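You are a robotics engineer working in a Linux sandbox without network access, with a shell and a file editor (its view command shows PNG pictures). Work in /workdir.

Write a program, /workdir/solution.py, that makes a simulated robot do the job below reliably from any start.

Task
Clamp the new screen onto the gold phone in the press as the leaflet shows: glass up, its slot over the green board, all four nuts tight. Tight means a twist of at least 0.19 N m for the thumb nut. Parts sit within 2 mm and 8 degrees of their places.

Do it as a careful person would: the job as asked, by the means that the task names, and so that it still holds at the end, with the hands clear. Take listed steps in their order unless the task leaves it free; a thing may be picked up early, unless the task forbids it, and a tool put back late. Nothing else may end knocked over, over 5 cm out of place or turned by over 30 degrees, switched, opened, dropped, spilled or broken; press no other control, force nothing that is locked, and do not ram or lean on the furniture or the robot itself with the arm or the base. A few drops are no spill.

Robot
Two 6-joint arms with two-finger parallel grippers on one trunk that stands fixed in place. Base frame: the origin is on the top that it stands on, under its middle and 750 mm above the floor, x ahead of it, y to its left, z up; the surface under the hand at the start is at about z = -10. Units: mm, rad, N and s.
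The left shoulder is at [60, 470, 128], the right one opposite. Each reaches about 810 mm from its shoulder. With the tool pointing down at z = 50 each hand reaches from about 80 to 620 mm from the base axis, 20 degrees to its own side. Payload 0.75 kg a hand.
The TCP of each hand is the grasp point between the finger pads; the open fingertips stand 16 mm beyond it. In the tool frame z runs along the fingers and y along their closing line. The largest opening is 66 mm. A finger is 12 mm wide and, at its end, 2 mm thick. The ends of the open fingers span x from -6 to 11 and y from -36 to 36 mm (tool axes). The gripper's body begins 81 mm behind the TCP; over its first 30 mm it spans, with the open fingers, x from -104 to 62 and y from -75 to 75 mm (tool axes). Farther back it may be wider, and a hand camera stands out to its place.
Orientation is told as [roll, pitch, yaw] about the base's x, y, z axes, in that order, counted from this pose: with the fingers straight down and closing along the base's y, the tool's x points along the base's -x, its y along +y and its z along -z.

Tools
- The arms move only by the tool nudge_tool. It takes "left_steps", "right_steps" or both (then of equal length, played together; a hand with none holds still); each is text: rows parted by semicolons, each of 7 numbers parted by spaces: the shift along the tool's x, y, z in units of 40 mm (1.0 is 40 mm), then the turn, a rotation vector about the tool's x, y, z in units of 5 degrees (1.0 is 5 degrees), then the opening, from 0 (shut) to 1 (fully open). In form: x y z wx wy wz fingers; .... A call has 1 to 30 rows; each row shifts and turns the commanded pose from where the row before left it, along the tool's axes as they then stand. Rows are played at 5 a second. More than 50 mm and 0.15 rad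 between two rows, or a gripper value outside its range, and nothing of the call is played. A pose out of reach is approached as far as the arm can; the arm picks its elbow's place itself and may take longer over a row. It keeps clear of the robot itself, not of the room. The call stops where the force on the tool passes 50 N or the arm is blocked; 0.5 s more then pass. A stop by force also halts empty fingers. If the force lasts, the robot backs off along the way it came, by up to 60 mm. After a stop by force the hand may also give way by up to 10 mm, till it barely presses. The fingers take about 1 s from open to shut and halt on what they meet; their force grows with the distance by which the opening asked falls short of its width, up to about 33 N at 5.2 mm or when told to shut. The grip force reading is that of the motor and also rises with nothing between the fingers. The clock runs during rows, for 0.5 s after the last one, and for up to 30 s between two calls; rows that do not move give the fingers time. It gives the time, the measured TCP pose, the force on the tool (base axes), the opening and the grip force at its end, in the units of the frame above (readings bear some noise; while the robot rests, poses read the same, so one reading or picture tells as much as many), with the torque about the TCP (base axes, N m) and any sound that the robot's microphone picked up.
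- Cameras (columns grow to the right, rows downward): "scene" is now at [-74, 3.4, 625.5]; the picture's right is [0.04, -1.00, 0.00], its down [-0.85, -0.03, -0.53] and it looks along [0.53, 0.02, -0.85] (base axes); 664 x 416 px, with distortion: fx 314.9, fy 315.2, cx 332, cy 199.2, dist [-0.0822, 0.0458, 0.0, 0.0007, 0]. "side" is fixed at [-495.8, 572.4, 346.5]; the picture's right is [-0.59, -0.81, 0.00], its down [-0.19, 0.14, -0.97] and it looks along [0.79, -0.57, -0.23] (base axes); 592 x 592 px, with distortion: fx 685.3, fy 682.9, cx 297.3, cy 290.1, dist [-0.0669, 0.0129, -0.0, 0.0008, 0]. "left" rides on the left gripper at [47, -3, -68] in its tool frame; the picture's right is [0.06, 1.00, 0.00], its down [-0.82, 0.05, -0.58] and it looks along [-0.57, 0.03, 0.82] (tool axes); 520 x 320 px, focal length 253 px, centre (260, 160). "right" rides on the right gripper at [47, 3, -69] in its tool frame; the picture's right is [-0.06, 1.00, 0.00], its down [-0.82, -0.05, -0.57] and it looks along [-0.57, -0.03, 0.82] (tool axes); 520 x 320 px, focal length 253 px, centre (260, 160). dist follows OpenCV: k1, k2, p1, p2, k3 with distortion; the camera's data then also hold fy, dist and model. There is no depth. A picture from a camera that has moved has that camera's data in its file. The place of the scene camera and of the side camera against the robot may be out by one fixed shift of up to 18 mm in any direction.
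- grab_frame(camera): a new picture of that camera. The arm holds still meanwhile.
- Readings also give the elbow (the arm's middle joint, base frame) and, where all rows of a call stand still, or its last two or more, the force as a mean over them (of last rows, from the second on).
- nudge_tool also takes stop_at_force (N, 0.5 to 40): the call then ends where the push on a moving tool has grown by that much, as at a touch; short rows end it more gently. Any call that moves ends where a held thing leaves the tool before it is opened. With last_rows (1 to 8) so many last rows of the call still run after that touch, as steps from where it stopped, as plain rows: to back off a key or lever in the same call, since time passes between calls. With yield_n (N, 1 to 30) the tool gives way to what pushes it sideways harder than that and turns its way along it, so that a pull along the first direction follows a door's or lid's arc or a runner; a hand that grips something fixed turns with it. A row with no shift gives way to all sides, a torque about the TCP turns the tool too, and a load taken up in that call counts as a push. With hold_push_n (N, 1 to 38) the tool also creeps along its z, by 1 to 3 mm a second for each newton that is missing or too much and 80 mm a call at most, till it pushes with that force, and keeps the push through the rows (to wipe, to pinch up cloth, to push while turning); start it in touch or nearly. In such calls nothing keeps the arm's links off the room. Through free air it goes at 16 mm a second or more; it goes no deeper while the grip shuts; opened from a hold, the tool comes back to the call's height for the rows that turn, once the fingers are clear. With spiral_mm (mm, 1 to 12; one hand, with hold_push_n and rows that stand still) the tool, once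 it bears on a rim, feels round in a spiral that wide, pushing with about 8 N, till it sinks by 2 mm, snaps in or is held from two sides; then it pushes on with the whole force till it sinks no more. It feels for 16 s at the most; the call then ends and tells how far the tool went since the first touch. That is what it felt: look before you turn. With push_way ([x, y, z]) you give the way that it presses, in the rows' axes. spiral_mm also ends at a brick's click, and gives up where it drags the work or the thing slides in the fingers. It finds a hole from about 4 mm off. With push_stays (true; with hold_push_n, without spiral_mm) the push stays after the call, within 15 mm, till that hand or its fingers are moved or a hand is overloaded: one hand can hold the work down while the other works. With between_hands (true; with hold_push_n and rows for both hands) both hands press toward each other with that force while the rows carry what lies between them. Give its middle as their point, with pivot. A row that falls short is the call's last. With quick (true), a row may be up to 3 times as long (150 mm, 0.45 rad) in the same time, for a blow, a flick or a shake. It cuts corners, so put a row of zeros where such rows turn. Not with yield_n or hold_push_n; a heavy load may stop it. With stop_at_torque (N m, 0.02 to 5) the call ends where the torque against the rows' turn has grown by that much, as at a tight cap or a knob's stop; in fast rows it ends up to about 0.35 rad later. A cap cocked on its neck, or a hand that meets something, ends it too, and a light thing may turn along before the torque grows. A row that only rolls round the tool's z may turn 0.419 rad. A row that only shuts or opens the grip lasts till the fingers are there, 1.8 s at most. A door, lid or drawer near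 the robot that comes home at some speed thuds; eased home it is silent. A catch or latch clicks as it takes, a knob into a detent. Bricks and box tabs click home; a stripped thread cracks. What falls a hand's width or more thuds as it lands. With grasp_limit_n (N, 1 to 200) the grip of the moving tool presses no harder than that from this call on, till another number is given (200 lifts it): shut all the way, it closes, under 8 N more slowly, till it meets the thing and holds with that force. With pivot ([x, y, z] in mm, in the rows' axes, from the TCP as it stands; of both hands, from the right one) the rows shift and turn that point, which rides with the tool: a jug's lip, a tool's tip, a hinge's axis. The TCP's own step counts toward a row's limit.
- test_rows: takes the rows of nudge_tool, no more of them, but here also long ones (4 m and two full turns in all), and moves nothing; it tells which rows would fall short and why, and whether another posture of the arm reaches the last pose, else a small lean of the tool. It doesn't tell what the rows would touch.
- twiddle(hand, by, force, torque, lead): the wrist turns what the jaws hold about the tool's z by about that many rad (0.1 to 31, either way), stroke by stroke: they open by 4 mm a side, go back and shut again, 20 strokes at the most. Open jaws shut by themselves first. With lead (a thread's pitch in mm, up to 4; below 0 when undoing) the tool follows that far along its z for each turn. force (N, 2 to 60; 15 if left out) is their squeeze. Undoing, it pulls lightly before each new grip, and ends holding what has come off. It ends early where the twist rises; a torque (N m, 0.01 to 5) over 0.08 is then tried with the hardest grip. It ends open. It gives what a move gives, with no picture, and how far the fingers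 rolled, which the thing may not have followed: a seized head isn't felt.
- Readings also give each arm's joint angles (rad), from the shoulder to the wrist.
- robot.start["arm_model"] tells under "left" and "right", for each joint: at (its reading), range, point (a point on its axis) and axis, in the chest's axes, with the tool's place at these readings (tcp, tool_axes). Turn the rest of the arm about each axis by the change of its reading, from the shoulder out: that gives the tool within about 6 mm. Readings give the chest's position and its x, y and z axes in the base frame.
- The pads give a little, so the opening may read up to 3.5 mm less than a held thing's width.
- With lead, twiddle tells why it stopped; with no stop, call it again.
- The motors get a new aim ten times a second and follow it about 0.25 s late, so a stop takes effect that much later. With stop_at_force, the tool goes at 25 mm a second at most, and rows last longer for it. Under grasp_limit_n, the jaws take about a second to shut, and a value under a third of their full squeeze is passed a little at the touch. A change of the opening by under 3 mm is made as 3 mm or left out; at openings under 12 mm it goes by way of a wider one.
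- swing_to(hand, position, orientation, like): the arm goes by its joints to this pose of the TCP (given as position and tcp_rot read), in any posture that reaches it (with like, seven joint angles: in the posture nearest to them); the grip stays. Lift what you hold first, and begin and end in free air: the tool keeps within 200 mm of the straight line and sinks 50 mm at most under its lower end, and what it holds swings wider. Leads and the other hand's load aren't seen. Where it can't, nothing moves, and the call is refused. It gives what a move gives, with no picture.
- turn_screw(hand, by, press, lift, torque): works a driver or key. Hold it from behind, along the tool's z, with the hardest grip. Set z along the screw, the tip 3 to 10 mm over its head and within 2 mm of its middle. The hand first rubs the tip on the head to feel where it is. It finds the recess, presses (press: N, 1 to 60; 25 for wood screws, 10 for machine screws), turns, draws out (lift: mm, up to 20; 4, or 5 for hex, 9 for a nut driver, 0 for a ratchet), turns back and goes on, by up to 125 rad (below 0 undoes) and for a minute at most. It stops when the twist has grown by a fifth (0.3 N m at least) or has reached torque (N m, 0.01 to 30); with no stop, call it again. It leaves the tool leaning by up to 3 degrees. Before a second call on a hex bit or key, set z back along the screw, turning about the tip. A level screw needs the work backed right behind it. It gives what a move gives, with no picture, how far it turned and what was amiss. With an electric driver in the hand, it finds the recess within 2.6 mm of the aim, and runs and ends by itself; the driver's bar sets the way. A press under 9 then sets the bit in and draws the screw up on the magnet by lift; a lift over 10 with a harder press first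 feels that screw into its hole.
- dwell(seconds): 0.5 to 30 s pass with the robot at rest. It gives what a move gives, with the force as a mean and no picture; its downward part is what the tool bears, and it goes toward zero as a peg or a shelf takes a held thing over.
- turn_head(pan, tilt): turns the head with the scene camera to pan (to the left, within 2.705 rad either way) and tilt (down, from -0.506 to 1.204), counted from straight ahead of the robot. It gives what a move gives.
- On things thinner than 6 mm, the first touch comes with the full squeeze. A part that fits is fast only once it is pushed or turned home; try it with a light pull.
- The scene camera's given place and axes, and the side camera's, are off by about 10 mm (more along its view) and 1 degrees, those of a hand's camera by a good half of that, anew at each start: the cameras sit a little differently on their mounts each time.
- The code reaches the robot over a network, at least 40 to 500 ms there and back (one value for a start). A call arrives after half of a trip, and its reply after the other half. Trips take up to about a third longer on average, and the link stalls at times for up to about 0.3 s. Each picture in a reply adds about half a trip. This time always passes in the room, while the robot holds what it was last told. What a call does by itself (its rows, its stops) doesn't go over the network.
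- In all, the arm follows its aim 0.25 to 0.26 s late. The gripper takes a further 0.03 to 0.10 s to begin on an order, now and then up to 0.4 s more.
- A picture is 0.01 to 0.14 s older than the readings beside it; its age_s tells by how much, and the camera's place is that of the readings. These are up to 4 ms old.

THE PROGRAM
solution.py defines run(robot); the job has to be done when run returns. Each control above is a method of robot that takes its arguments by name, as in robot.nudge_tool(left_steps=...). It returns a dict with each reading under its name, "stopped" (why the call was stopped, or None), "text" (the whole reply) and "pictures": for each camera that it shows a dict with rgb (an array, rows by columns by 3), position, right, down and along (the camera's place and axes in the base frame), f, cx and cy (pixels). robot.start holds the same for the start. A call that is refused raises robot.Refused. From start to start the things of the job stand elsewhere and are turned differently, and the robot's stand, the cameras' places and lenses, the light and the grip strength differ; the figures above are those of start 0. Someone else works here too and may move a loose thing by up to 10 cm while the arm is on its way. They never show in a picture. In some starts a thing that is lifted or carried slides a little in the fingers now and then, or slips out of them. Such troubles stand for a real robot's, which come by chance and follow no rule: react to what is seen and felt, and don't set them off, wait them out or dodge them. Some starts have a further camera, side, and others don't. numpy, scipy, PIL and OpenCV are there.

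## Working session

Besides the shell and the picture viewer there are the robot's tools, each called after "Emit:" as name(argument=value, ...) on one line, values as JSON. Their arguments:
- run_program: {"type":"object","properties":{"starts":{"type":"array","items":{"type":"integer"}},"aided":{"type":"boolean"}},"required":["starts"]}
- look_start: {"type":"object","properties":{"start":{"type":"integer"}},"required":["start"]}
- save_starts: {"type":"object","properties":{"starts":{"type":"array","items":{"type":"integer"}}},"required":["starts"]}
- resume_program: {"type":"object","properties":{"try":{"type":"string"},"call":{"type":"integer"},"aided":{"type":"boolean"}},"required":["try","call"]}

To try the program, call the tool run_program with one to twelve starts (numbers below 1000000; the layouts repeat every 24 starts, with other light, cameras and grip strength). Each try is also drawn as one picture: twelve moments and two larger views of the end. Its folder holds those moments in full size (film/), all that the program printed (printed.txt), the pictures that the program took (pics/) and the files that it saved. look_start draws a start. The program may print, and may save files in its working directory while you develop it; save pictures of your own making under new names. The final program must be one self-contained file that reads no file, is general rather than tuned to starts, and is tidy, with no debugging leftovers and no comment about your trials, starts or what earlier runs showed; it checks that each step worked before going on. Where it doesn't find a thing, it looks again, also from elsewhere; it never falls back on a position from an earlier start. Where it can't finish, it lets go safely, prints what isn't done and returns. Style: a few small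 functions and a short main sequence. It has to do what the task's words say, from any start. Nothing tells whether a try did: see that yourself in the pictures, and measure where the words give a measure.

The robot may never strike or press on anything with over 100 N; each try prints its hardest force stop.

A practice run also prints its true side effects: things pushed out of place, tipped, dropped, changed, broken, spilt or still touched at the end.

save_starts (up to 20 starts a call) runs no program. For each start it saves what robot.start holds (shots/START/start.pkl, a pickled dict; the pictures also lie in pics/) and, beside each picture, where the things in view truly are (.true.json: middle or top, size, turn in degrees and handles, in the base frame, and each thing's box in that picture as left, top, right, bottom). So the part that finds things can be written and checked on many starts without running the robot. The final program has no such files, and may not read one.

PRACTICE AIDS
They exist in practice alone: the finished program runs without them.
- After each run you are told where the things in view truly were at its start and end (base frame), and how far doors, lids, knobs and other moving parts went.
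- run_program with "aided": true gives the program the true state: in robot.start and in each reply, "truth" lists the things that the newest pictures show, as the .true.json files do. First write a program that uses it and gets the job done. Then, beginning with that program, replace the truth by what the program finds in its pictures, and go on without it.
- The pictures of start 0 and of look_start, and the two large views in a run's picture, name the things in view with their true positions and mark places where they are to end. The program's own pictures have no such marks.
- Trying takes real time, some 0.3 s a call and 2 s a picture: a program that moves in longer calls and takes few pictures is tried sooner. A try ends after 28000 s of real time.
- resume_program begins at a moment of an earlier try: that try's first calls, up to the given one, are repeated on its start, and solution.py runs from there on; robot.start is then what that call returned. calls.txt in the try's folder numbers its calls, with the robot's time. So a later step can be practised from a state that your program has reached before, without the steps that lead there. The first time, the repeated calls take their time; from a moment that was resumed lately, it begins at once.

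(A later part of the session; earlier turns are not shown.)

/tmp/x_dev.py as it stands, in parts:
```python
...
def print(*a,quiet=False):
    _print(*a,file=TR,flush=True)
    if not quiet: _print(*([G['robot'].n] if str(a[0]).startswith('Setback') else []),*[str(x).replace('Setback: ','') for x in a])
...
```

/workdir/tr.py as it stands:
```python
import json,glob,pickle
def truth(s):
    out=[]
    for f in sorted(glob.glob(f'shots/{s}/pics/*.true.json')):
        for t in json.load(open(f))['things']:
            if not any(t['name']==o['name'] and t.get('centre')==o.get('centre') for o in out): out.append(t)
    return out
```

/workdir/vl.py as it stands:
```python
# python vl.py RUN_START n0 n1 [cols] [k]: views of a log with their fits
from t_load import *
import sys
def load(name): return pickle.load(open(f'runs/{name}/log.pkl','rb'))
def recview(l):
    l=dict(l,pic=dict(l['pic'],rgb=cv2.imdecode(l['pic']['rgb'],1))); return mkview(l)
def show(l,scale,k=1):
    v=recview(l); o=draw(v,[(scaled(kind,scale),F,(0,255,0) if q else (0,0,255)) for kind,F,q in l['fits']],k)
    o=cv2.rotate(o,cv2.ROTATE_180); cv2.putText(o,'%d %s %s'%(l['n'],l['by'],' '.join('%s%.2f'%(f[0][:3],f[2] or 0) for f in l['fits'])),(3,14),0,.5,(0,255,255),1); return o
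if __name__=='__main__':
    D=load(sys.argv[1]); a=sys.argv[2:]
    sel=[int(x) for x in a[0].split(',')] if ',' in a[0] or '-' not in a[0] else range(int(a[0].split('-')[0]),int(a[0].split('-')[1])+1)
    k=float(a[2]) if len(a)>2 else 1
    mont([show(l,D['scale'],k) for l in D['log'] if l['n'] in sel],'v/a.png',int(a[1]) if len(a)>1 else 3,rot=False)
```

```bash
cd /workdir && cat x_dev.py && cat mk dev ed.py
```

```text
import pickle, time, os, sys, traceback
np.set_printoptions(suppress=True,precision=1,linewidth=170)
CFG=dict(limit=7000,stop=99,resume=None,verbose=1,surveyonly=0)
#CFG
TR=open('trace.txt','w'); _print=print; CALLS=[]
def print(*a,quiet=False):
    _print(*a,file=TR,flush=True)
    if not quiet: _print(*([G['robot'].n] if str(a[0]).startswith('Setback') else []),*[str(x).replace('Setback: ','') for x in a])
LOG=[]; T0=time.time(); G={}
def true_pegs():
    T=G['truth']; P=[t for t in T if 'press base' in t['name']]
    if not P or 'bench' not in G: return None
    F=level((*P[0]['centre'][:2],P[0]['foot_top_z'][0]),np.radians(P[0]['yaw'])); k=G['bench'].scale
    L=[(*apply(inv(F),t['centre']),t['tilt']) for t in T if 'peg' in t['name']]
    return [p for p in L if p[3]<12 and p[2]<23*k+7 and min(norm(np.array(p[:2])-np.array(h)*k) for h in HOLES)<4.5],L,P[0]
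def watch(n):
    o=true_pegs()
    if o is None: return
    if len(o[0])<G.get('npeg',0):
        f=sys._getframe(2); names=[]
        while f and len(names)<6: names.append(f.f_code.co_name); f=f.f_back
        out=[p for p in o[1] if p not in o[0]]
        print('EJECT',n,G.get('npeg'),'->',len(o[0]),G.get('phase',''),'<'.join(names[2:]),[tuple(int(x) for x in p) for p in out if p[3]>12 or norm(p[:2])<90][:3],quiet=len(o[1])==6 and not any(p[3]>12 for p in out))
    G['npeg']=len(o[0])
class Proxy:
    def __init__(s,r,start=None): s.r=r; s.n=0; s.start=start or r.start; s.Refused=r.Refused
    def __getattr__(s,k):
        def f(**a):
            if time.time()-T0>CFG['limit']: print('TIME LIMIT'); raise Halt
            s.n+=1; o=getattr(s.r,k)(**a); G.update(clock=o['clock'],reply=o) if o.get('clock') else 0; CALLS.append((s.n,k,a,{x:y for x,y in o.items() if x not in('pictures','truth')}))
            if o.get('stopped'): print('   !! stopped',s.n,o['stopped'][10:90])
            for l in o['text'].split('\n'):
                if l.startswith('heard') or 'out of reach' in l and k!='test_rows': print('   !! note',s.n,l[-75:],quiet='heard' not in l and 'body' not in l)
            if o.get('truth'): G['truth']=o['truth']; watch(s.n)
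            return o
        return f
def err(a,b): return np.r_[(a-b)[:3,3],twist(a@inv(b))[3:]*57.3]
def wrap(owner,name,after=None,before=None):
    old=owner[name] if isinstance(owner,dict) else getattr(owner,name)
    def new(*a,**k):
        if before: before(*a,**k)
        o=old(*a,**k)
        if after: after(o,*a,**k)
        return o
    owner.__setitem__(name,new) if isinstance(owner,dict) else setattr(owner,name,new)
def V(*a):
    print('     ',G['robot'].n,*a,quiet=True)
def _look(v,arm,*a):
    G['views']=G.get('views',0)+1
    v.rec=dict(n=G['robot'].n,arm=arm.name,pic=dict(G['pic'],rgb=cv2.imencode('.jpg',np.uint8(G['pic']['rgb']),[1,97])[1]),hand=arm.hand,mount=arm.mount,width=arm.width,by=sys._getframe(2).f_code.co_name,fits=[]); LOG.append(v.rec)
wrap(Arm,'snap',lambda o,arm:G.update(pic=o)); wrap(Arm,'look',_look)
def _push(o,arm,*t,**k):
    G.setdefault('moves',[]).append(dict(n=G['robot'].n,arm=arm.name,j0=G['j0'],l0=G['l0'],goal=arm.posture(t[-1]),j=arm.joints,lead=o,err=err(arm.hand,t[-1]),by=sys._getframe(2).f_code.co_name))
    V(sys._getframe(2).f_code.co_name,'z%.1f'%(t[-1][2,3]-G['bench'].table) if 'bench' in G else '',err(arm.hand,t[-1]),'F',np.array(G['reply'][arm.name+'_wrist_force']))
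wrap(Arm,'push',_push,lambda arm,*t,**k:G.update(j0=arm.joints,l0=arm.lead))
wrap(Arm,'trim',lambda o,arm,p,s:V('trim',s,'moved',(apply(arm.hand,p)-G['m0'])[:2]),lambda arm,p,s:G.update(m0=apply(arm.hand,p)))
wrap(Arm,'grip',lambda o,arm,*a,**k:V('grip',arm.width,G['reply'][arm.name+'_grasp_force']))
def _refit(o,t,view,*a):
    by=sys._getframe(2).f_code.co_name
    if sys._getframe(3).f_code.co_name not in('merit','update') and t.kind!='leaflet':
        if t.kind!='press': G['last']=t
        V('refit',t.kind,'%.2f'%o,err(t.frame,G['f0']),'z%.1f'%(t.frame[2,3]-G['bench'].table)); view.rec['fits'].append((t.kind,t.frame,o))
wrap(Thing,'refit',_refit,lambda t,*a:G.update(f0=t.frame))
def _lfit(o,l,view,*a): G.setdefault('lf',[]).append(o[1])
def _llook(o,l):
    G['lf']=G.get('lf') or [9]
    V('load',' '.join('%.2f'%x for x in G['lf']),l.grip[:3,3],'pitch %.1f'%np.degrees(np.arctan2(l.grip[0,2],l.grip[2,2]))); o.rec['fits'].append((l.thing.part,l.frame,max(G['lf'])))
    if l.__dict__.setdefault('g0',l.grip) is not l.grip and norm((l.g0-l.grip)[:3,3])>2 or max(G['lf'])<=.6: print('   slid?',G['robot'].n,l.part,(l.grip-l.g0)[:3,3],'%.2f'%max(G['lf']),quiet=True)
    l.g0=l.grip; G['lf']=[]
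wrap(Load,'fit',_lfit); wrap(Load,'look',_llook)
wrap(globals(),'next_move',lambda m,b,t,g:print('  ',G['robot'].n,m.thing.kind,m.thing.frame[:2,3].round(),'q%.2f'%m.thing.quality,m.arm.name,m.style,'cost %.1f'%m.cost,'' if m.goals is g else 'RELAY %s'%m.goals[0][:2,3],quiet=m.goals is g))
def _tr(s,*a):
    f=sys._getframe(1).f_code.co_name
    if f not in('solve','sight_press'): print('   TROUBLE',G['robot'].n,f,quiet=True)
Trouble.__init__=_tr
def dump(b):
    return dict(n=b.robot.n,start={k:v for k,v in b.robot.start.items() if k!='pictures'},arms=[{k:v for k,v in vars(a).items() if k not in('robot','reply')} for a in b.arms],active=b.active and b.arms.index(b.active),holder=b.holder and b.arms.index(b.holder),
        press=b.press.frame,seen=[(t.kind,t.frame,t.quality) for t in b.seen],rest={k:v for k,v in vars(b).items() if k not in('robot','arms','active','press','seen','load','holder','leaflet','doubted','cradle','fitted','tight')}|dict(fitted=[(k,s.copy()) for k,s in b.fitted]),leaflet=b.leaflet.frame,cradle=[c.frame for c in b.cradle])
def restore(S,robot):
    b=Bench.__new__(Bench); b.tight=[]; b.setbacks=b.play=0; b.doubted=[]; b.load=b.holder=None; vars(b).update(S['rest']); b.fitted=list(b.fitted); b.robot=robot; b.arms=[]
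    for d in S['arms']:
        a=Arm.__new__(Arm); vars(a).update(d); a.robot=robot; b.arms.append(a)
    b.active=None if S['active'] is None else b.arms[S['active']]; b.press=Thing('press',b.scale,S['press']); b.press.shape=b.assembly; b.cradle=[Thing('cradle',b.scale,F) for F in S.get('cradle',[])]; b.seen=[]; b.leaflet=Thing('leaflet',b.scale,S['leaflet'])
    if S.get('holder') is not None: b.holder=b.arms[S['holder']]
    for k,F,q in S['seen']:
        t=Thing(k,b.scale,F); t.quality=q; t.surveyed=True; b.seen.append(t)
    return b
STATES=[]
class Halt(Exception): pass
def _inst(b):
    G['bench']=b; part=next(filter(b.missing,SEATS),'nuts')
    STATES.append(dump(b))
    if len(b.fitted)>=CFG['stop']: raise Halt
    print('step',len(b.fitted),part,'call',b.robot.n,'t %.0f'%(time.time()-T0),quiet=True)
wrap(globals(),'install',None,_inst); wrap(globals(),'turn_next_nut',None,_inst)
def _conf(o,b,part,seat):
    e=inv(b.press.frame@level(seat[:3,3]))@G['last'].frame; G.setdefault('conf',[]).extend(['%s%.1f'%(part[:2],norm(e[:2,3]))]*int(norm(e[:2,3])>1.2)); V('CONFIRM',part,e[:3,3])
wrap(globals(),'confirm',_conf); wrap(Bench,'miss',lambda o,b,v,part,*a:sys._getframe(2).f_code.co_name=='centre' and V('MISS',part,o))
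wrap(Arm,'turn',lambda o,arm,*a,**k:V('turn','%.2f'%a[0],'roll %.2f'%arm.joints[5],'T',arm.torque,'w',arm.width,'z%.1f'%(arm.hand[2,3]-G['bench'].table),arm.hand[:2,3]))
wrap(Arm,'swivel',lambda o,arm,p,a:V('swivel','%.2f'%a,'roll %.2f'%arm.joints[5],'T',arm.torque,'w',arm.width,'z%.1f'%(arm.hand[2,3]-G['bench'].table),apply(arm.hand,p)[:2]))
wrap(Spanner,'tighten',lambda o,s,*a:(V('TIGHT',o,s.seat[:2,3],'%.1f'%-s.angle_to(SNUG_HEIGHT),'yaw %.1f'%np.degrees(bearing(G['bench'].press.frame[:,0]))),o and G.setdefault('conf',[]).append('T%.0f:%.0f'%(-s.angle_to(SNUG_HEIGHT),100*s.arm.torque-10))))
wrap(globals(),'hold_down',lambda o,b,arm,n:V('HOLD',arm.name,arm.hand[:3,3],arm.hand[:3,2],arm.support,'t %.0f'%(time.time()-T0),G.get('clock')))
wrap(Bench,'survey',lambda o,b:print('survey',b.robot.n,'s %.3f'%b.scale,b.press.frame[:3,3],b.corner[:2,3].round(),'%.1f'%np.degrees(bearing(b.corner[:,0])),' '.join('%s%.2f'%(t.kind[:3],t.quality) for t in b.loose() if t.quality<.8),len(b.loose()),quiet=True),lambda b:G.update(bench=b))
wrap(Bench,'take_stock',lambda o,b,p:len(b.fitted)!=G['nf'] and print('  STOCK',b.robot.n,G['nf'],'->',len(b.fitted)),lambda b,p:G.update(nf=len(b.fitted)))
_run=run
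def run(robot):
    G['robot']=robot=Proxy(robot)
    try:
        if CFG['resume']:
            S=[s for s in pickle.load(open(CFG['resume'][0],'rb'))['states'] if s['n']==CFG['resume'][1]][0]
            robot.n=S['n']; robot.start=S['start']; G['bench']=b=restore(S,robot)
            exec(CFG.get('fix',''))
            globals()['Bench']=lambda r:b
        _run(robot)
    except Halt: pass
    except Exception: print(traceback.format_exc()[-330:]); print(traceback.format_exc(),quiet=True)
    print('end: fitted',len(G['bench'].fitted) if 'bench' in G else None,'call',robot.n,'t %.0f cpu %.0f'%(time.time()-T0,time.process_time()),' '.join(G.get('conf',[])))
    pickle.dump(dict(log=LOG,calls=CALLS,states=STATES,moves=G.get('moves'),scale=G['bench'].scale if 'bench' in G else 1),open('log.pkl','wb'))
#!/bin/bash
# ./mk [extra files]: solution.py = src/*.py + extra
cd /workdir; cat src/*.py "$@" > solution.py; python -c "import ast;ast.parse(open('solution.py').read())" && wc -l solution.py
#!/bin/bash
# ./dev "stop=3,verbose=2" [extra.py]: solution.py with the development harness
cd /workdir; sed "s|^#CFG|CFG.update($1)|" x_dev.py > /tmp/x_dev.py; ./mk /tmp/x_dev.py $2
def sub(p,a,b):
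    p=__import__('glob').glob('/workdir/src/'+p+'*')[0] if len(p)==1 else p
    s=open(p).read(); assert s.count(a)==1,(p,a,s.count(a)); open(p,'w').write(s.replace(a,b))
def between(p,a,b,new):
    p=__import__('glob').glob('/workdir/src/'+p+'*')[0] if len(p)==1 else p
    s=open(p).read(); i=s.index(a); j=s.index(b,i+1) if b else len(s); open(p,'w').write(s[:i]+new+s[j:])
```

```bash
cd /workdir; cat x_slab.py; grep -h EJECT runs/058*/trace.txt | head; for s in 17 23; do grep -n "step 6" runs/058_start$s/trace.txt; done; cat tt t76.py t84.py x_off.py
```

```text
_fit_in=fit_in
def fit_in(b,seats):
    if b.load.part!='phone': return _fit_in(b,seats)
    load,arm=b.load,b.load.arm; rng=np.random.default_rng(int(abs(b.press.frame[0,3])*100)); R=[]; t0=time.time()
    planned=next(ways_to_put(b,arm,load.thing,load.grip,b.press.frame@seats))
    seat=min(seats,key=lambda seat:norm(b.press.frame@seat@inv(load.grip)-planned[1]))
    T=lambda off=np.eye(4):b.press.frame@seat@off@inv(load.grip)
    depth=(DECK+27)*b.scale-seat[2,3]; approach(b,T,depth+4)
    def note(phase):
        s,L,P=true_pegs(); ph=[t for t in G['truth'] if 'phone' in t['name']][0]
        R.append(dict(i=i,n=b.robot.n,phase=phase,pace=pace,off=off,pegs=len(s),tilts=[p[3] for p in s],zs=[p[2] for p in s],press=(P['centre'],P['yaw'],P['tilt']),phone=ph['tilt'],F=arm.support,e=(inv(b.press.frame@seat)@load.frame)[:3,3]))
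    try:
      for i in range(CFG.get('cycles',70)):
        pace=(35,2.5)[rng.integers(2)]; off=np.clip(rng.normal(0,1,3),-2,2)*(1,1,.012); O=level((*off[:2],0),off[2]); tag=' p%d %s'%(pace,np.round(off*(1,1,57),1))
        G['phase']='hover'; arm.move(raised(T(O),depth+4)); aim(arm,load.grip[:3,3],(b.press.frame@seat@O)[:3,3],.5); aimed=arm.hand; note('hover')
        for k,h in enumerate(np.linspace(depth-1.2,2,3)):
            G['phase']='down%d'%k+tag; arm.push(at_height(aimed,T()[2,3]+h-2.5),pace=pace); note('down%d'%k)
            if arm.hand[2,3]>T()[2,3]+h+4: break
        else:
            G['phase']='relax'+tag; arm.grip(0,grasp_limit_n=3); note('relax')
            G['phase']='open'+tag; arm.grip(66); note('open')
            G['phase']='centre'; v=arm.look(); b.see_press(v); th=Thing('phone',b.scale,b.press.frame@seat); th.refit(v,5)
            g=load.grip.copy(); g[1,3]=0; arm.move(at_height(th.frame@inv(g),T()[2,3]+.5)); aim(arm,g[:3,3],th.frame[:3,3],.4)
            G['phase']='regrip'; g=inv(arm.hand)@th.frame; arm.grip(0,grasp_limit_n=20); load.grip[[0,2],3]=g[[0,2],3]; load.doubt=load.slide; note('regrip')
        G['phase']='lift'; arm.move(at_height(arm.hand,T()[2,3]+depth+5),pace=3); note('lift')
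        b.press.forget(); b.see_press(load.look())
        if R[-1]['pegs']<3 or R[-1]['phone']>4 or time.time()-t0>1000: break
    except Exception: print(traceback.format_exc()[-200:])
    print('cycles',i+1,'pegs',R[-1]['pegs'],'tilt',R[-1]['phone']); pickle.dump(R,open('R.pkl','wb')); raise Halt
EJECT 407 6 -> 5 open p2 [-1.1  0.9  0.8] grip<new<fit_in<install [(76, -132, 7, 90)]
EJECT 722 5 -> 4 regrip grip<new<fit_in<install [(-76, 6, 23, 2), (51, -176, 7, 90)]
EJECT 363 6 -> 5 open p2 [-0.4 -0.1 -0. ] grip<new<fit_in<install [(-116, -42, 6, 90)]
245:step 6 phone call 325 t 560
249:step 6 phone call 326 t 536
#!/bin/bash
# ./tt RUN a b : trace lines of calls a..b
awk -v a=$2 -v b=$3 '{n=$1+0; if ($1=="!!") n=$3+0; if ($1=="TROUBLE"||$1=="slid?") n=$2+0; if (n>0) c=n; if (c>=a && c<=b) print}' /workdir/runs/$1/trace.txt | sed 's/  */ /g' | cut -c1-140 | awk '{if ($2=="refit" && $1==l && ++k>2) next; if ($1!=l) k=0; l=$1; print}'
# offline: replay survey views through update() and plan.  t76.py RUN a b part
from vl import *
import x_off
def go(r,a,b_,part,pic=None):
    D=load(r); S=[s for s in D['states'] if s['n']<=a][-1] if D['states'][0]['n']<=a else D['states'][0]; b=x_off.restore(S,globals()); b.seen=[]
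    F0=max((x for x in D['states'][1]['seen'] if x[0]=='screen'),key=lambda x:x[2])[1]; b.cradle=[Thing('cradle',b.scale,at_height(F0,b.table))]*(S['n']>100); t0=time.time(); n=0
    for l in D['log']:
        if a<=l['n']<=b_ and l['by'] in('survey','find_press'):
            for k,F,q in l['fits']:
                if k=='press': b.press.frame=F
            b.update(recview(l)); n+=1
    print(r,'%.1fs/view'%((time.time()-t0)/n),' '.join('%s%.2f%s'%(t.kind[:3],t.quality,'/'*int(aslant(t.frame))) for t in b.loose() if t.kind in SLABS),len(b.loose()),'aslant',[(t.kind,round(float(t.quality),2)) for t in b.seen if t.kind in SLABS and aslant(t.frame)][:6])
    if part:
        t=b.loose(part)[0]; print('  ',t.frame[:3,3]-(0,0,b.table),Rotation.from_matrix(t.frame[:3,:3]).as_euler('xyz',degrees=True),'low',t.points()[:,2].min()-b.table)
        g=b.press.frame@free_seats(b,part); m=next_move(b,[t],g); print('  ',m.arm.name,m.style,m.cost,m.goals is g)
if __name__=='__main__':
    for x in sys.argv[1:]:
        x=x.split(':'); go(x[0],int(x[1]),int(x[2]),x[3] if len(x)>3 else None)
# offline: best hold per nut and layout
from t26 import *
def options(b,arm,nut):
    choices = product(apply(b.press.frame, HOLDS * b.scale), (0.4, 0.65, 0.85, 1), ring(0, 0, 0, 1, 12), np.arange(8) * pi / 4)
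    hands = [pose(place, tilt * axis) @ level((0, 0, 0), yaw) for place, tilt, axis, yaw in choices]
    hands = [hand for hand in hands if apply(hand, GRIPPER)[:, 2].min() > b.table + 20]
    solids = b.solids() + [thing.solid() for thing in b.placed() if thing.kind in STACK]
    return [(c,apart(h,nut)/b.scale,abs(arm.posture(h)[0])) for c,h in islice(ranked(b,arm,hands,0,solids+sweep(nut),CARRY),40)]
for st in range(24):
    b=bench(st); b.seen=[]; b.fitted=[(p,sized(s,b.scale)) for p in SEATS for s in SEATS[p]]; o=''
    for s in SEATS['nut']:
        nut=b.press.frame@sized(s,b.scale); A=sorted(b.arms,key=lambda a:norm(a.outward(nut))); O=options(b,A[1],nut); F=[x for x in O if x[1]>90]
        o+=' | %s%d/%d n%2d far%2d %s'%(A[0].name[0],norm(A[0].outward(nut)),norm(A[1].outward(nut)),len(O),len(F),'c%.0f l%.0f q%.2f'%(F or O)[0] if O else '')
    print(st,b.press.frame[:2,3],'%.0f'%np.degrees(bearing(b.press.frame[:,0])),o)
def restore(S,g):
    class R:
        start=S['start']
        def test_rows(s,**k): return dict(text='')
    src=open('/workdir/x_dev.py').read(); i=src.index('def restore'); j=src.index('STATES=[]')
    exec(src[i:j],g); return g['restore'](S,R())
```

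```bash
cd /workdir && ./mk >/dev/null; cat t26.py; cat vl.py | head -30; time python t84.py
```

```text
# offline planner check on all layouts from the truth
from t_load import *
from tr import truth
import sys
def bench(st):
    T=truth(st); p=[t for t in T if t['name']=='press base'][0]; s=p['size'][0]/180
    b=Bench.__new__(Bench); b.scale=s; b.table=p['foot_top_z'][0]; b.press=Thing('press',s,level((*p['centre'][:2],b.table),np.radians(p['yaw']))); b.seen=[];b.fitted=[];b.active=b.load=b.holder=None;b.cradle=[];b.doubted=[];b.tight=[];b.setbacks=b.play=0
    class R:
        start=pickle.load(open(f'shots/{st}/start.pkl','rb'))
        def test_rows(s,**k): R.tests+=1; return dict(text='')
        tests=0
        def turn_head(s,**k): pass
        def grab_frame(s,camera): return s.start
    b.robot=R(); b.arms=[Arm(b.robot,'right'),Arm(b.robot,'left')]; b.corner,b.leaflet=pickle.load(open('rooms.pkl','rb'))[st]
    if st==3: b.corner=level((700,-660,b.table),-.09); b.leaflet=pose((38,-10,0))@b.leaflet
    b.leaflet=Thing('leaflet',s,b.leaflet)
    for t in T:
        k=[k for k in COUNTS if k in t['name'].split()]
        if k and 'centre' in t:
            x=Thing('toppled peg' if k[0]=='peg' and t.get('tilt',0)>45 else k[0],s,level((*t['centre'][:2],t['centre'][2]-5.8*s if t.get('tilt',0)>45 else t['foot_top_z'][0]),np.radians(t['yaw']+90*(k[0]=='bar')))); x.quality=1; b.seen.append(x)
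    return b
if __name__=='__main__':
  for st in map(int,sys.argv[1:]) if sys.argv[1:] else range(24):
    b=bench(st); print(st,end=': '); t0=time.time()
    for part in SEATS:
        while b.missing(part):
            seats=free_seats(b,part); things=[t for t in b.loose() if t.part==part]; seat=seats[0]
            if things:
                goals=b.press.frame@seats
                try:
                    m=next_move(b,things,goals); grip=inv(m.pick)@m.thing.upright()
                    if m.cost>(8 if part in STACK else 4) or m.goals is not goals: print(m.thing.kind,m.arm.name[0],m.style,'%.0f'%m.cost,'' if m.goals is goals else 'RELAY',end='| ')
                    if m.goals is goals:
                        h=next(ways_to_put(b,m.arm,m.thing,grip,goals))[1]; seat=min(seats,key=lambda s:norm(b.press.frame@s@inv(grip)-h))
                    b.take(m.thing); b.active=m.arm
                except Trouble as e: print('FAIL',part,things[0].frame[:2,3],np.degrees(bearing(things[0].frame[:,0])).round(),end='| '); b.take(things[0])
            b.fitted.append((part,seat))
    print('%.0fs'%(time.time()-t0),b.robot.tests)
# python vl.py RUN_START n0 n1 [cols] [k]: views of a log with their fits
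from t_load import *
import sys
def load(name): return pickle.load(open(f'runs/{name}/log.pkl','rb'))
def recview(l):
    l=dict(l,pic=dict(l['pic'],rgb=cv2.imdecode(l['pic']['rgb'],1))); return mkview(l)
def show(l,scale,k=1):
    v=recview(l); o=draw(v,[(scaled(kind,scale),F,(0,255,0) if q else (0,0,255)) for kind,F,q in l['fits']],k)
    o=cv2.rotate(o,cv2.ROTATE_180); cv2.putText(o,'%d %s %s'%(l['n'],l['by'],' '.join('%s%.2f'%(f[0][:3],f[2] or 0) for f in l['fits'])),(3,14),0,.5,(0,255,255),1); return o
if __name__=='__main__':
    D=load(sys.argv[1]); a=sys.argv[2:]
    sel=[int(x) for x in a[0].split(',')] if ',' in a[0] or '-' not in a[0] else range(int(a[0].split('-')[0]),int(a[0].split('-')[1])+1)
    k=float(a[2]) if len(a)>2 else 1
    mont([show(l,D['scale'],k) for l in D['log'] if l['n'] in sel],'v/a.png',int(a[1]) if len(a)>1 else 3,rot=False)
0 [305.  21.] -90  | r563/578 n40 far40 c3 l144 q1.09 | l485/575 n40 far40 c3 l144 q0.80 | r522/537 n40 far40 c3 l144 q0.74 | l529/613 n40 far40 c3 l144 q1.14
1 [ 211. -217.] 5  | r388/677 n 6 far 6 c6 l109 q1.70 | r283/766 n33 far33 c3 l144 q1.12 | r320/774 n40 far39 c4 l105 q1.12 | r358/668 n 2 far 2 c6 l109 q1.01
2 [179.  31.] -174  | r487/517 n40 far40 c3 l144 q0.93 | l442/586 n 9 far 9 c6 l105 q1.00 | l433/569 n40 far40 c3 l144 q1.01 | r506/525 n 5 far 5 c10 l144 q1.44
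3 [229.  64.] 1  | l435/631 n35 far31 c3 l144 q1.45 | l496/527 n10 far10 c7 l109 q0.87 | l516/547 n28 far28 c5 l144 q1.69 | l412/614 n40 far40 c3 l144 q0.97
4 [245. -78.] -95  | r449/646 n40 far40 c2 l144 q1.31 | r474/550 n20 far11 c3 l105 q0.85 | r414/609 n40 far40 c2 l144 q0.95 | r504/591 n10 far 4 c3 l105 q1.49
5 [168. -61.] -109  | r419/608 n40 far40 c3 l144 q1.33 | r480/515 n11 far10 c7 l105 q0.96 | r425/565 n40 far40 c3 l144 q1.05 | r474/561 n 0 far 0 
6 [258. -45.] 5  | l538/543 n40 far40 c3 l144 q1.41 | r440/607 n40 far40 c3 l144 q0.90 | r471/621 n40 far39 c3 l144 q1.46 | r517/522 n14 far14 c8 l109 q0.81
7 [275. -86.] -98  | r459/668 n40 far40 c2 l144 q1.24 | r482/566 n19 far11 c4 l105 q0.83 | r423/623 n40 far40 c2 l144 q0.91 | r514/615 n17 far11 c3 l105 q1.41
8 [288. -22.] -91  | r520/607 n40 far40 c3 l144 q1.18 | l518/532 n40 far40 c3 l144 q0.77 | r480/571 n40 far40 c3 l144 q0.83 | l558/569 n40 far40 c3 l144 q1.13
9 [ 263. -115.] -92  | r436/687 n40 far40 c2 l144 q1.21 | r446/591 n24 far14 c3 l105 q0.88 | r388/653 n40 far40 c2 l144 q1.02 | r488/629 n26 far18 c3 l105 q1.47
10 [287.  31.] -85  | l559/569 n40 far39 c5 l144 q1.55 | l474/575 n40 far40 c3 l144 q0.84 | r523/528 n40 far40 c3 l144 q0.75 | l509/616 n40 far40 c3 l144 q1.17
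11 [286. -55.] -96  | r489/639 n40 far40 c3 l144 q1.19 | r508/544 n10 far10 c7 l105 q0.78 | r454/597 n40 far40 c2 l144 q0.87 | r540/590 n15 far10 c5 l105 q1.37
12 [254. -18.] -90  | r508/595 n40 far40 c2 l144 q1.27 | l500/528 n40 far40 c2 l144 q0.86 | r468/561 n40 far40 c2 l144 q0.92 | l538/564 n40 far40 c2 l144 q1.24
13 [297. -30.] -92  | r519/623 n40 far40 c3 l144 q1.16 | l526/531 n40 far40 c2 l144 q0.72 | r475/582 n40 far40 c2 l144 q0.82 | r571/571 n40 far35 c3 l105 q1.35
14 [ 280. -117.] -79  | r454/681 n40 far40 c3 l144 q1.31 | r436/610 n12 far11 c8 l105 q0.90 | r393/667 n40 far40 c3 l144 q0.98 | r492/625 n 6 far 6 c10 l105 q1.46
15 [191. -33.] 171  | r432/577 n40 far40 c2 l144 q0.97 | l513/536 n40 far26 c3 l144 q1.57 | l486/528 n40 far40 c2 l144 q0.88 | r441/601 n40 far31 c3 l105 q0.88
16 [227. -18.] -92  | r493/579 n40 far40 c3 l144 q1.33 | l495/519 n40 far40 c3 l144 q0.88 | r464/549 n40 far40 c3 l144 q0.93 | l527/545 n40 far40 c3 l144 q1.32
17 [283. -45.] -92  | r499/631 n40 far40 c2 l144 q1.21 | r513/532 n22 far12 c3 l105 q0.76 | r455/591 n40 far40 c2 l144 q0.85 | r553/576 n19 far14 c3 l105 q1.40
18 [301.  -6.] -94  | r537/601 n40 far40 c3 l144 q1.11 | l506/554 n40 far40 c3 l144 q0.77 | r500/558 n40 far40 c3 l144 q0.78 | l554/588 n40 far40 c3 l144 q1.13
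19 [247.   2.] -94  | r516/567 n40 far40 c3 l144 q1.25 | l480/542 n40 far40 c3 l144 q0.88 | r488/532 n40 far40 c3 l144 q0.87 | l519/567 n40 far40 c3 l144 q1.28
20 [201.  17.] -137  | r481/546 n40 far40 c3 l144 q1.05 | l445/573 n26 far26 c3 l144 q1.22 | l471/527 n15 far15 c4 l144 q0.86 | l523/531 n 6 far 6 c6 l109 q1.56
21 [258. -29.] -89  | r504/605 n40 far40 c2 l144 q1.27 | l515/518 n40 far40 c2 l144 q0.79 | r462/573 n40 far40 c2 l144 q0.88 | l550/556 n40 far40 c2 l144 q1.21
22 [294.  11.] -89  | r552/587 n40 far40 c2 l144 q1.14 | l487/564 n40 far40 c2 l144 q0.84 | r506/547 n40 far40 c2 l144 q0.80 | l533/607 n40 far40 c2 l144 q1.15
23 [341. -26.] 81  | l535/559 n40 far40 c2 l144 q0.67 | r540/644 n40 far40 c2 l144 q0.92 | r595/598 n40 far35 c3 l105 q1.20 | r500/586 n40 far40 c2 l144 q0.74
real	1m33.829s
user	1m33.825s
sys	0m0.108s
```

```bash
cd /workdir && python - <<'E'
import pickle,collections,re
C=collections.Counter()
for r in ['051_start51','051_start110','051_start63']:
    D=pickle.load(open('runs/%s/log.pkl'%r,'rb'))
    for n,k,a,o in D['calls']:
        if k=='test_rows':
            key=re.sub(r'-?[\d.]+','#',o['text'])[:260]
            if key not in C and len(C)<9: print(r,n,o['text'][:420],[x for x in o if x not in('text',)][:6],'\n')
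            C[key]+=1
print(len(C))
E
```

```text
051_start51 90 every row is in reach ['stopped', 'every row is in reach'] 

051_start51 223 left hand would fall short: row 1, 2, 3, 4, 5 (row 1: joint 6 at its end (1 is at the shoulder); short by 57.0 mm and 1.396 rad; another posture of the arm reaches the last pose) ['stopped', 'left hand would fall short'] 

051_start51 304 right hand would fall short: row 1, 2, 3, 4, 5 (row 1: joint 6 at its end (1 is at the shoulder); short by 83.0 mm and 0.471 rad; another posture of the arm reaches the last pose) ['stopped', 'right hand would fall short'] 

051_start51 371 right hand would fall short: row 1, 2, 3, 4 (row 1: the arm would meet the other arm; short by 36.0 mm and 0.035 rad; another posture of the arm reaches the last pose) ['stopped', 'right hand would fall short'] 

051_start51 583 right hand would fall short: row 1, 2, 3, 4, 5 (row 1: joint 6 at its end (1 is at the shoulder); short by 196.0 mm and 1.257 rad; no clear posture reaches the last pose from here; it does with the tool turned by [0.244, 0.0, 0.07] rad about the base axes) ['stopped', 'right hand would fall short'] 

051_start51 799 left hand would fall short: row 4 (row 4: the arm would meet the robot's body; short by 13.0 mm and 0.0 rad; another posture of the arm reaches the last pose) ['stopped', 'left hand would fall short'] 

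051_start51 803 left hand would fall short: row 3, 4 (row 3: the arm would meet the robot's body; short by 9.0 mm and 0.0 rad; another posture of the arm reaches the last pose) ['stopped', 'left hand would fall short'] 

051_start51 804 left hand would fall short: row 2, 3, 4, 5 (row 2: the arm would meet the robot's body; short by 18.0 mm and 0.0 rad; no clear posture reaches the last pose from here; it does with the tool turned by [-0.14, 0.209, 0.0] rad about the base axes) ['stopped', 'left hand would fall short'] 

051_start51 810 left hand would fall short: row 1, 2, 3, 4, 5 (row 1: the arm would meet the robot's body; short by 8.0 mm and 0.035 rad; no clear posture reaches the last pose from here; it does with the tool turned by [0.035, 0.244, 0.07] rad about the base axes) ['stopped', 'left hand would fall short'] 

28
```

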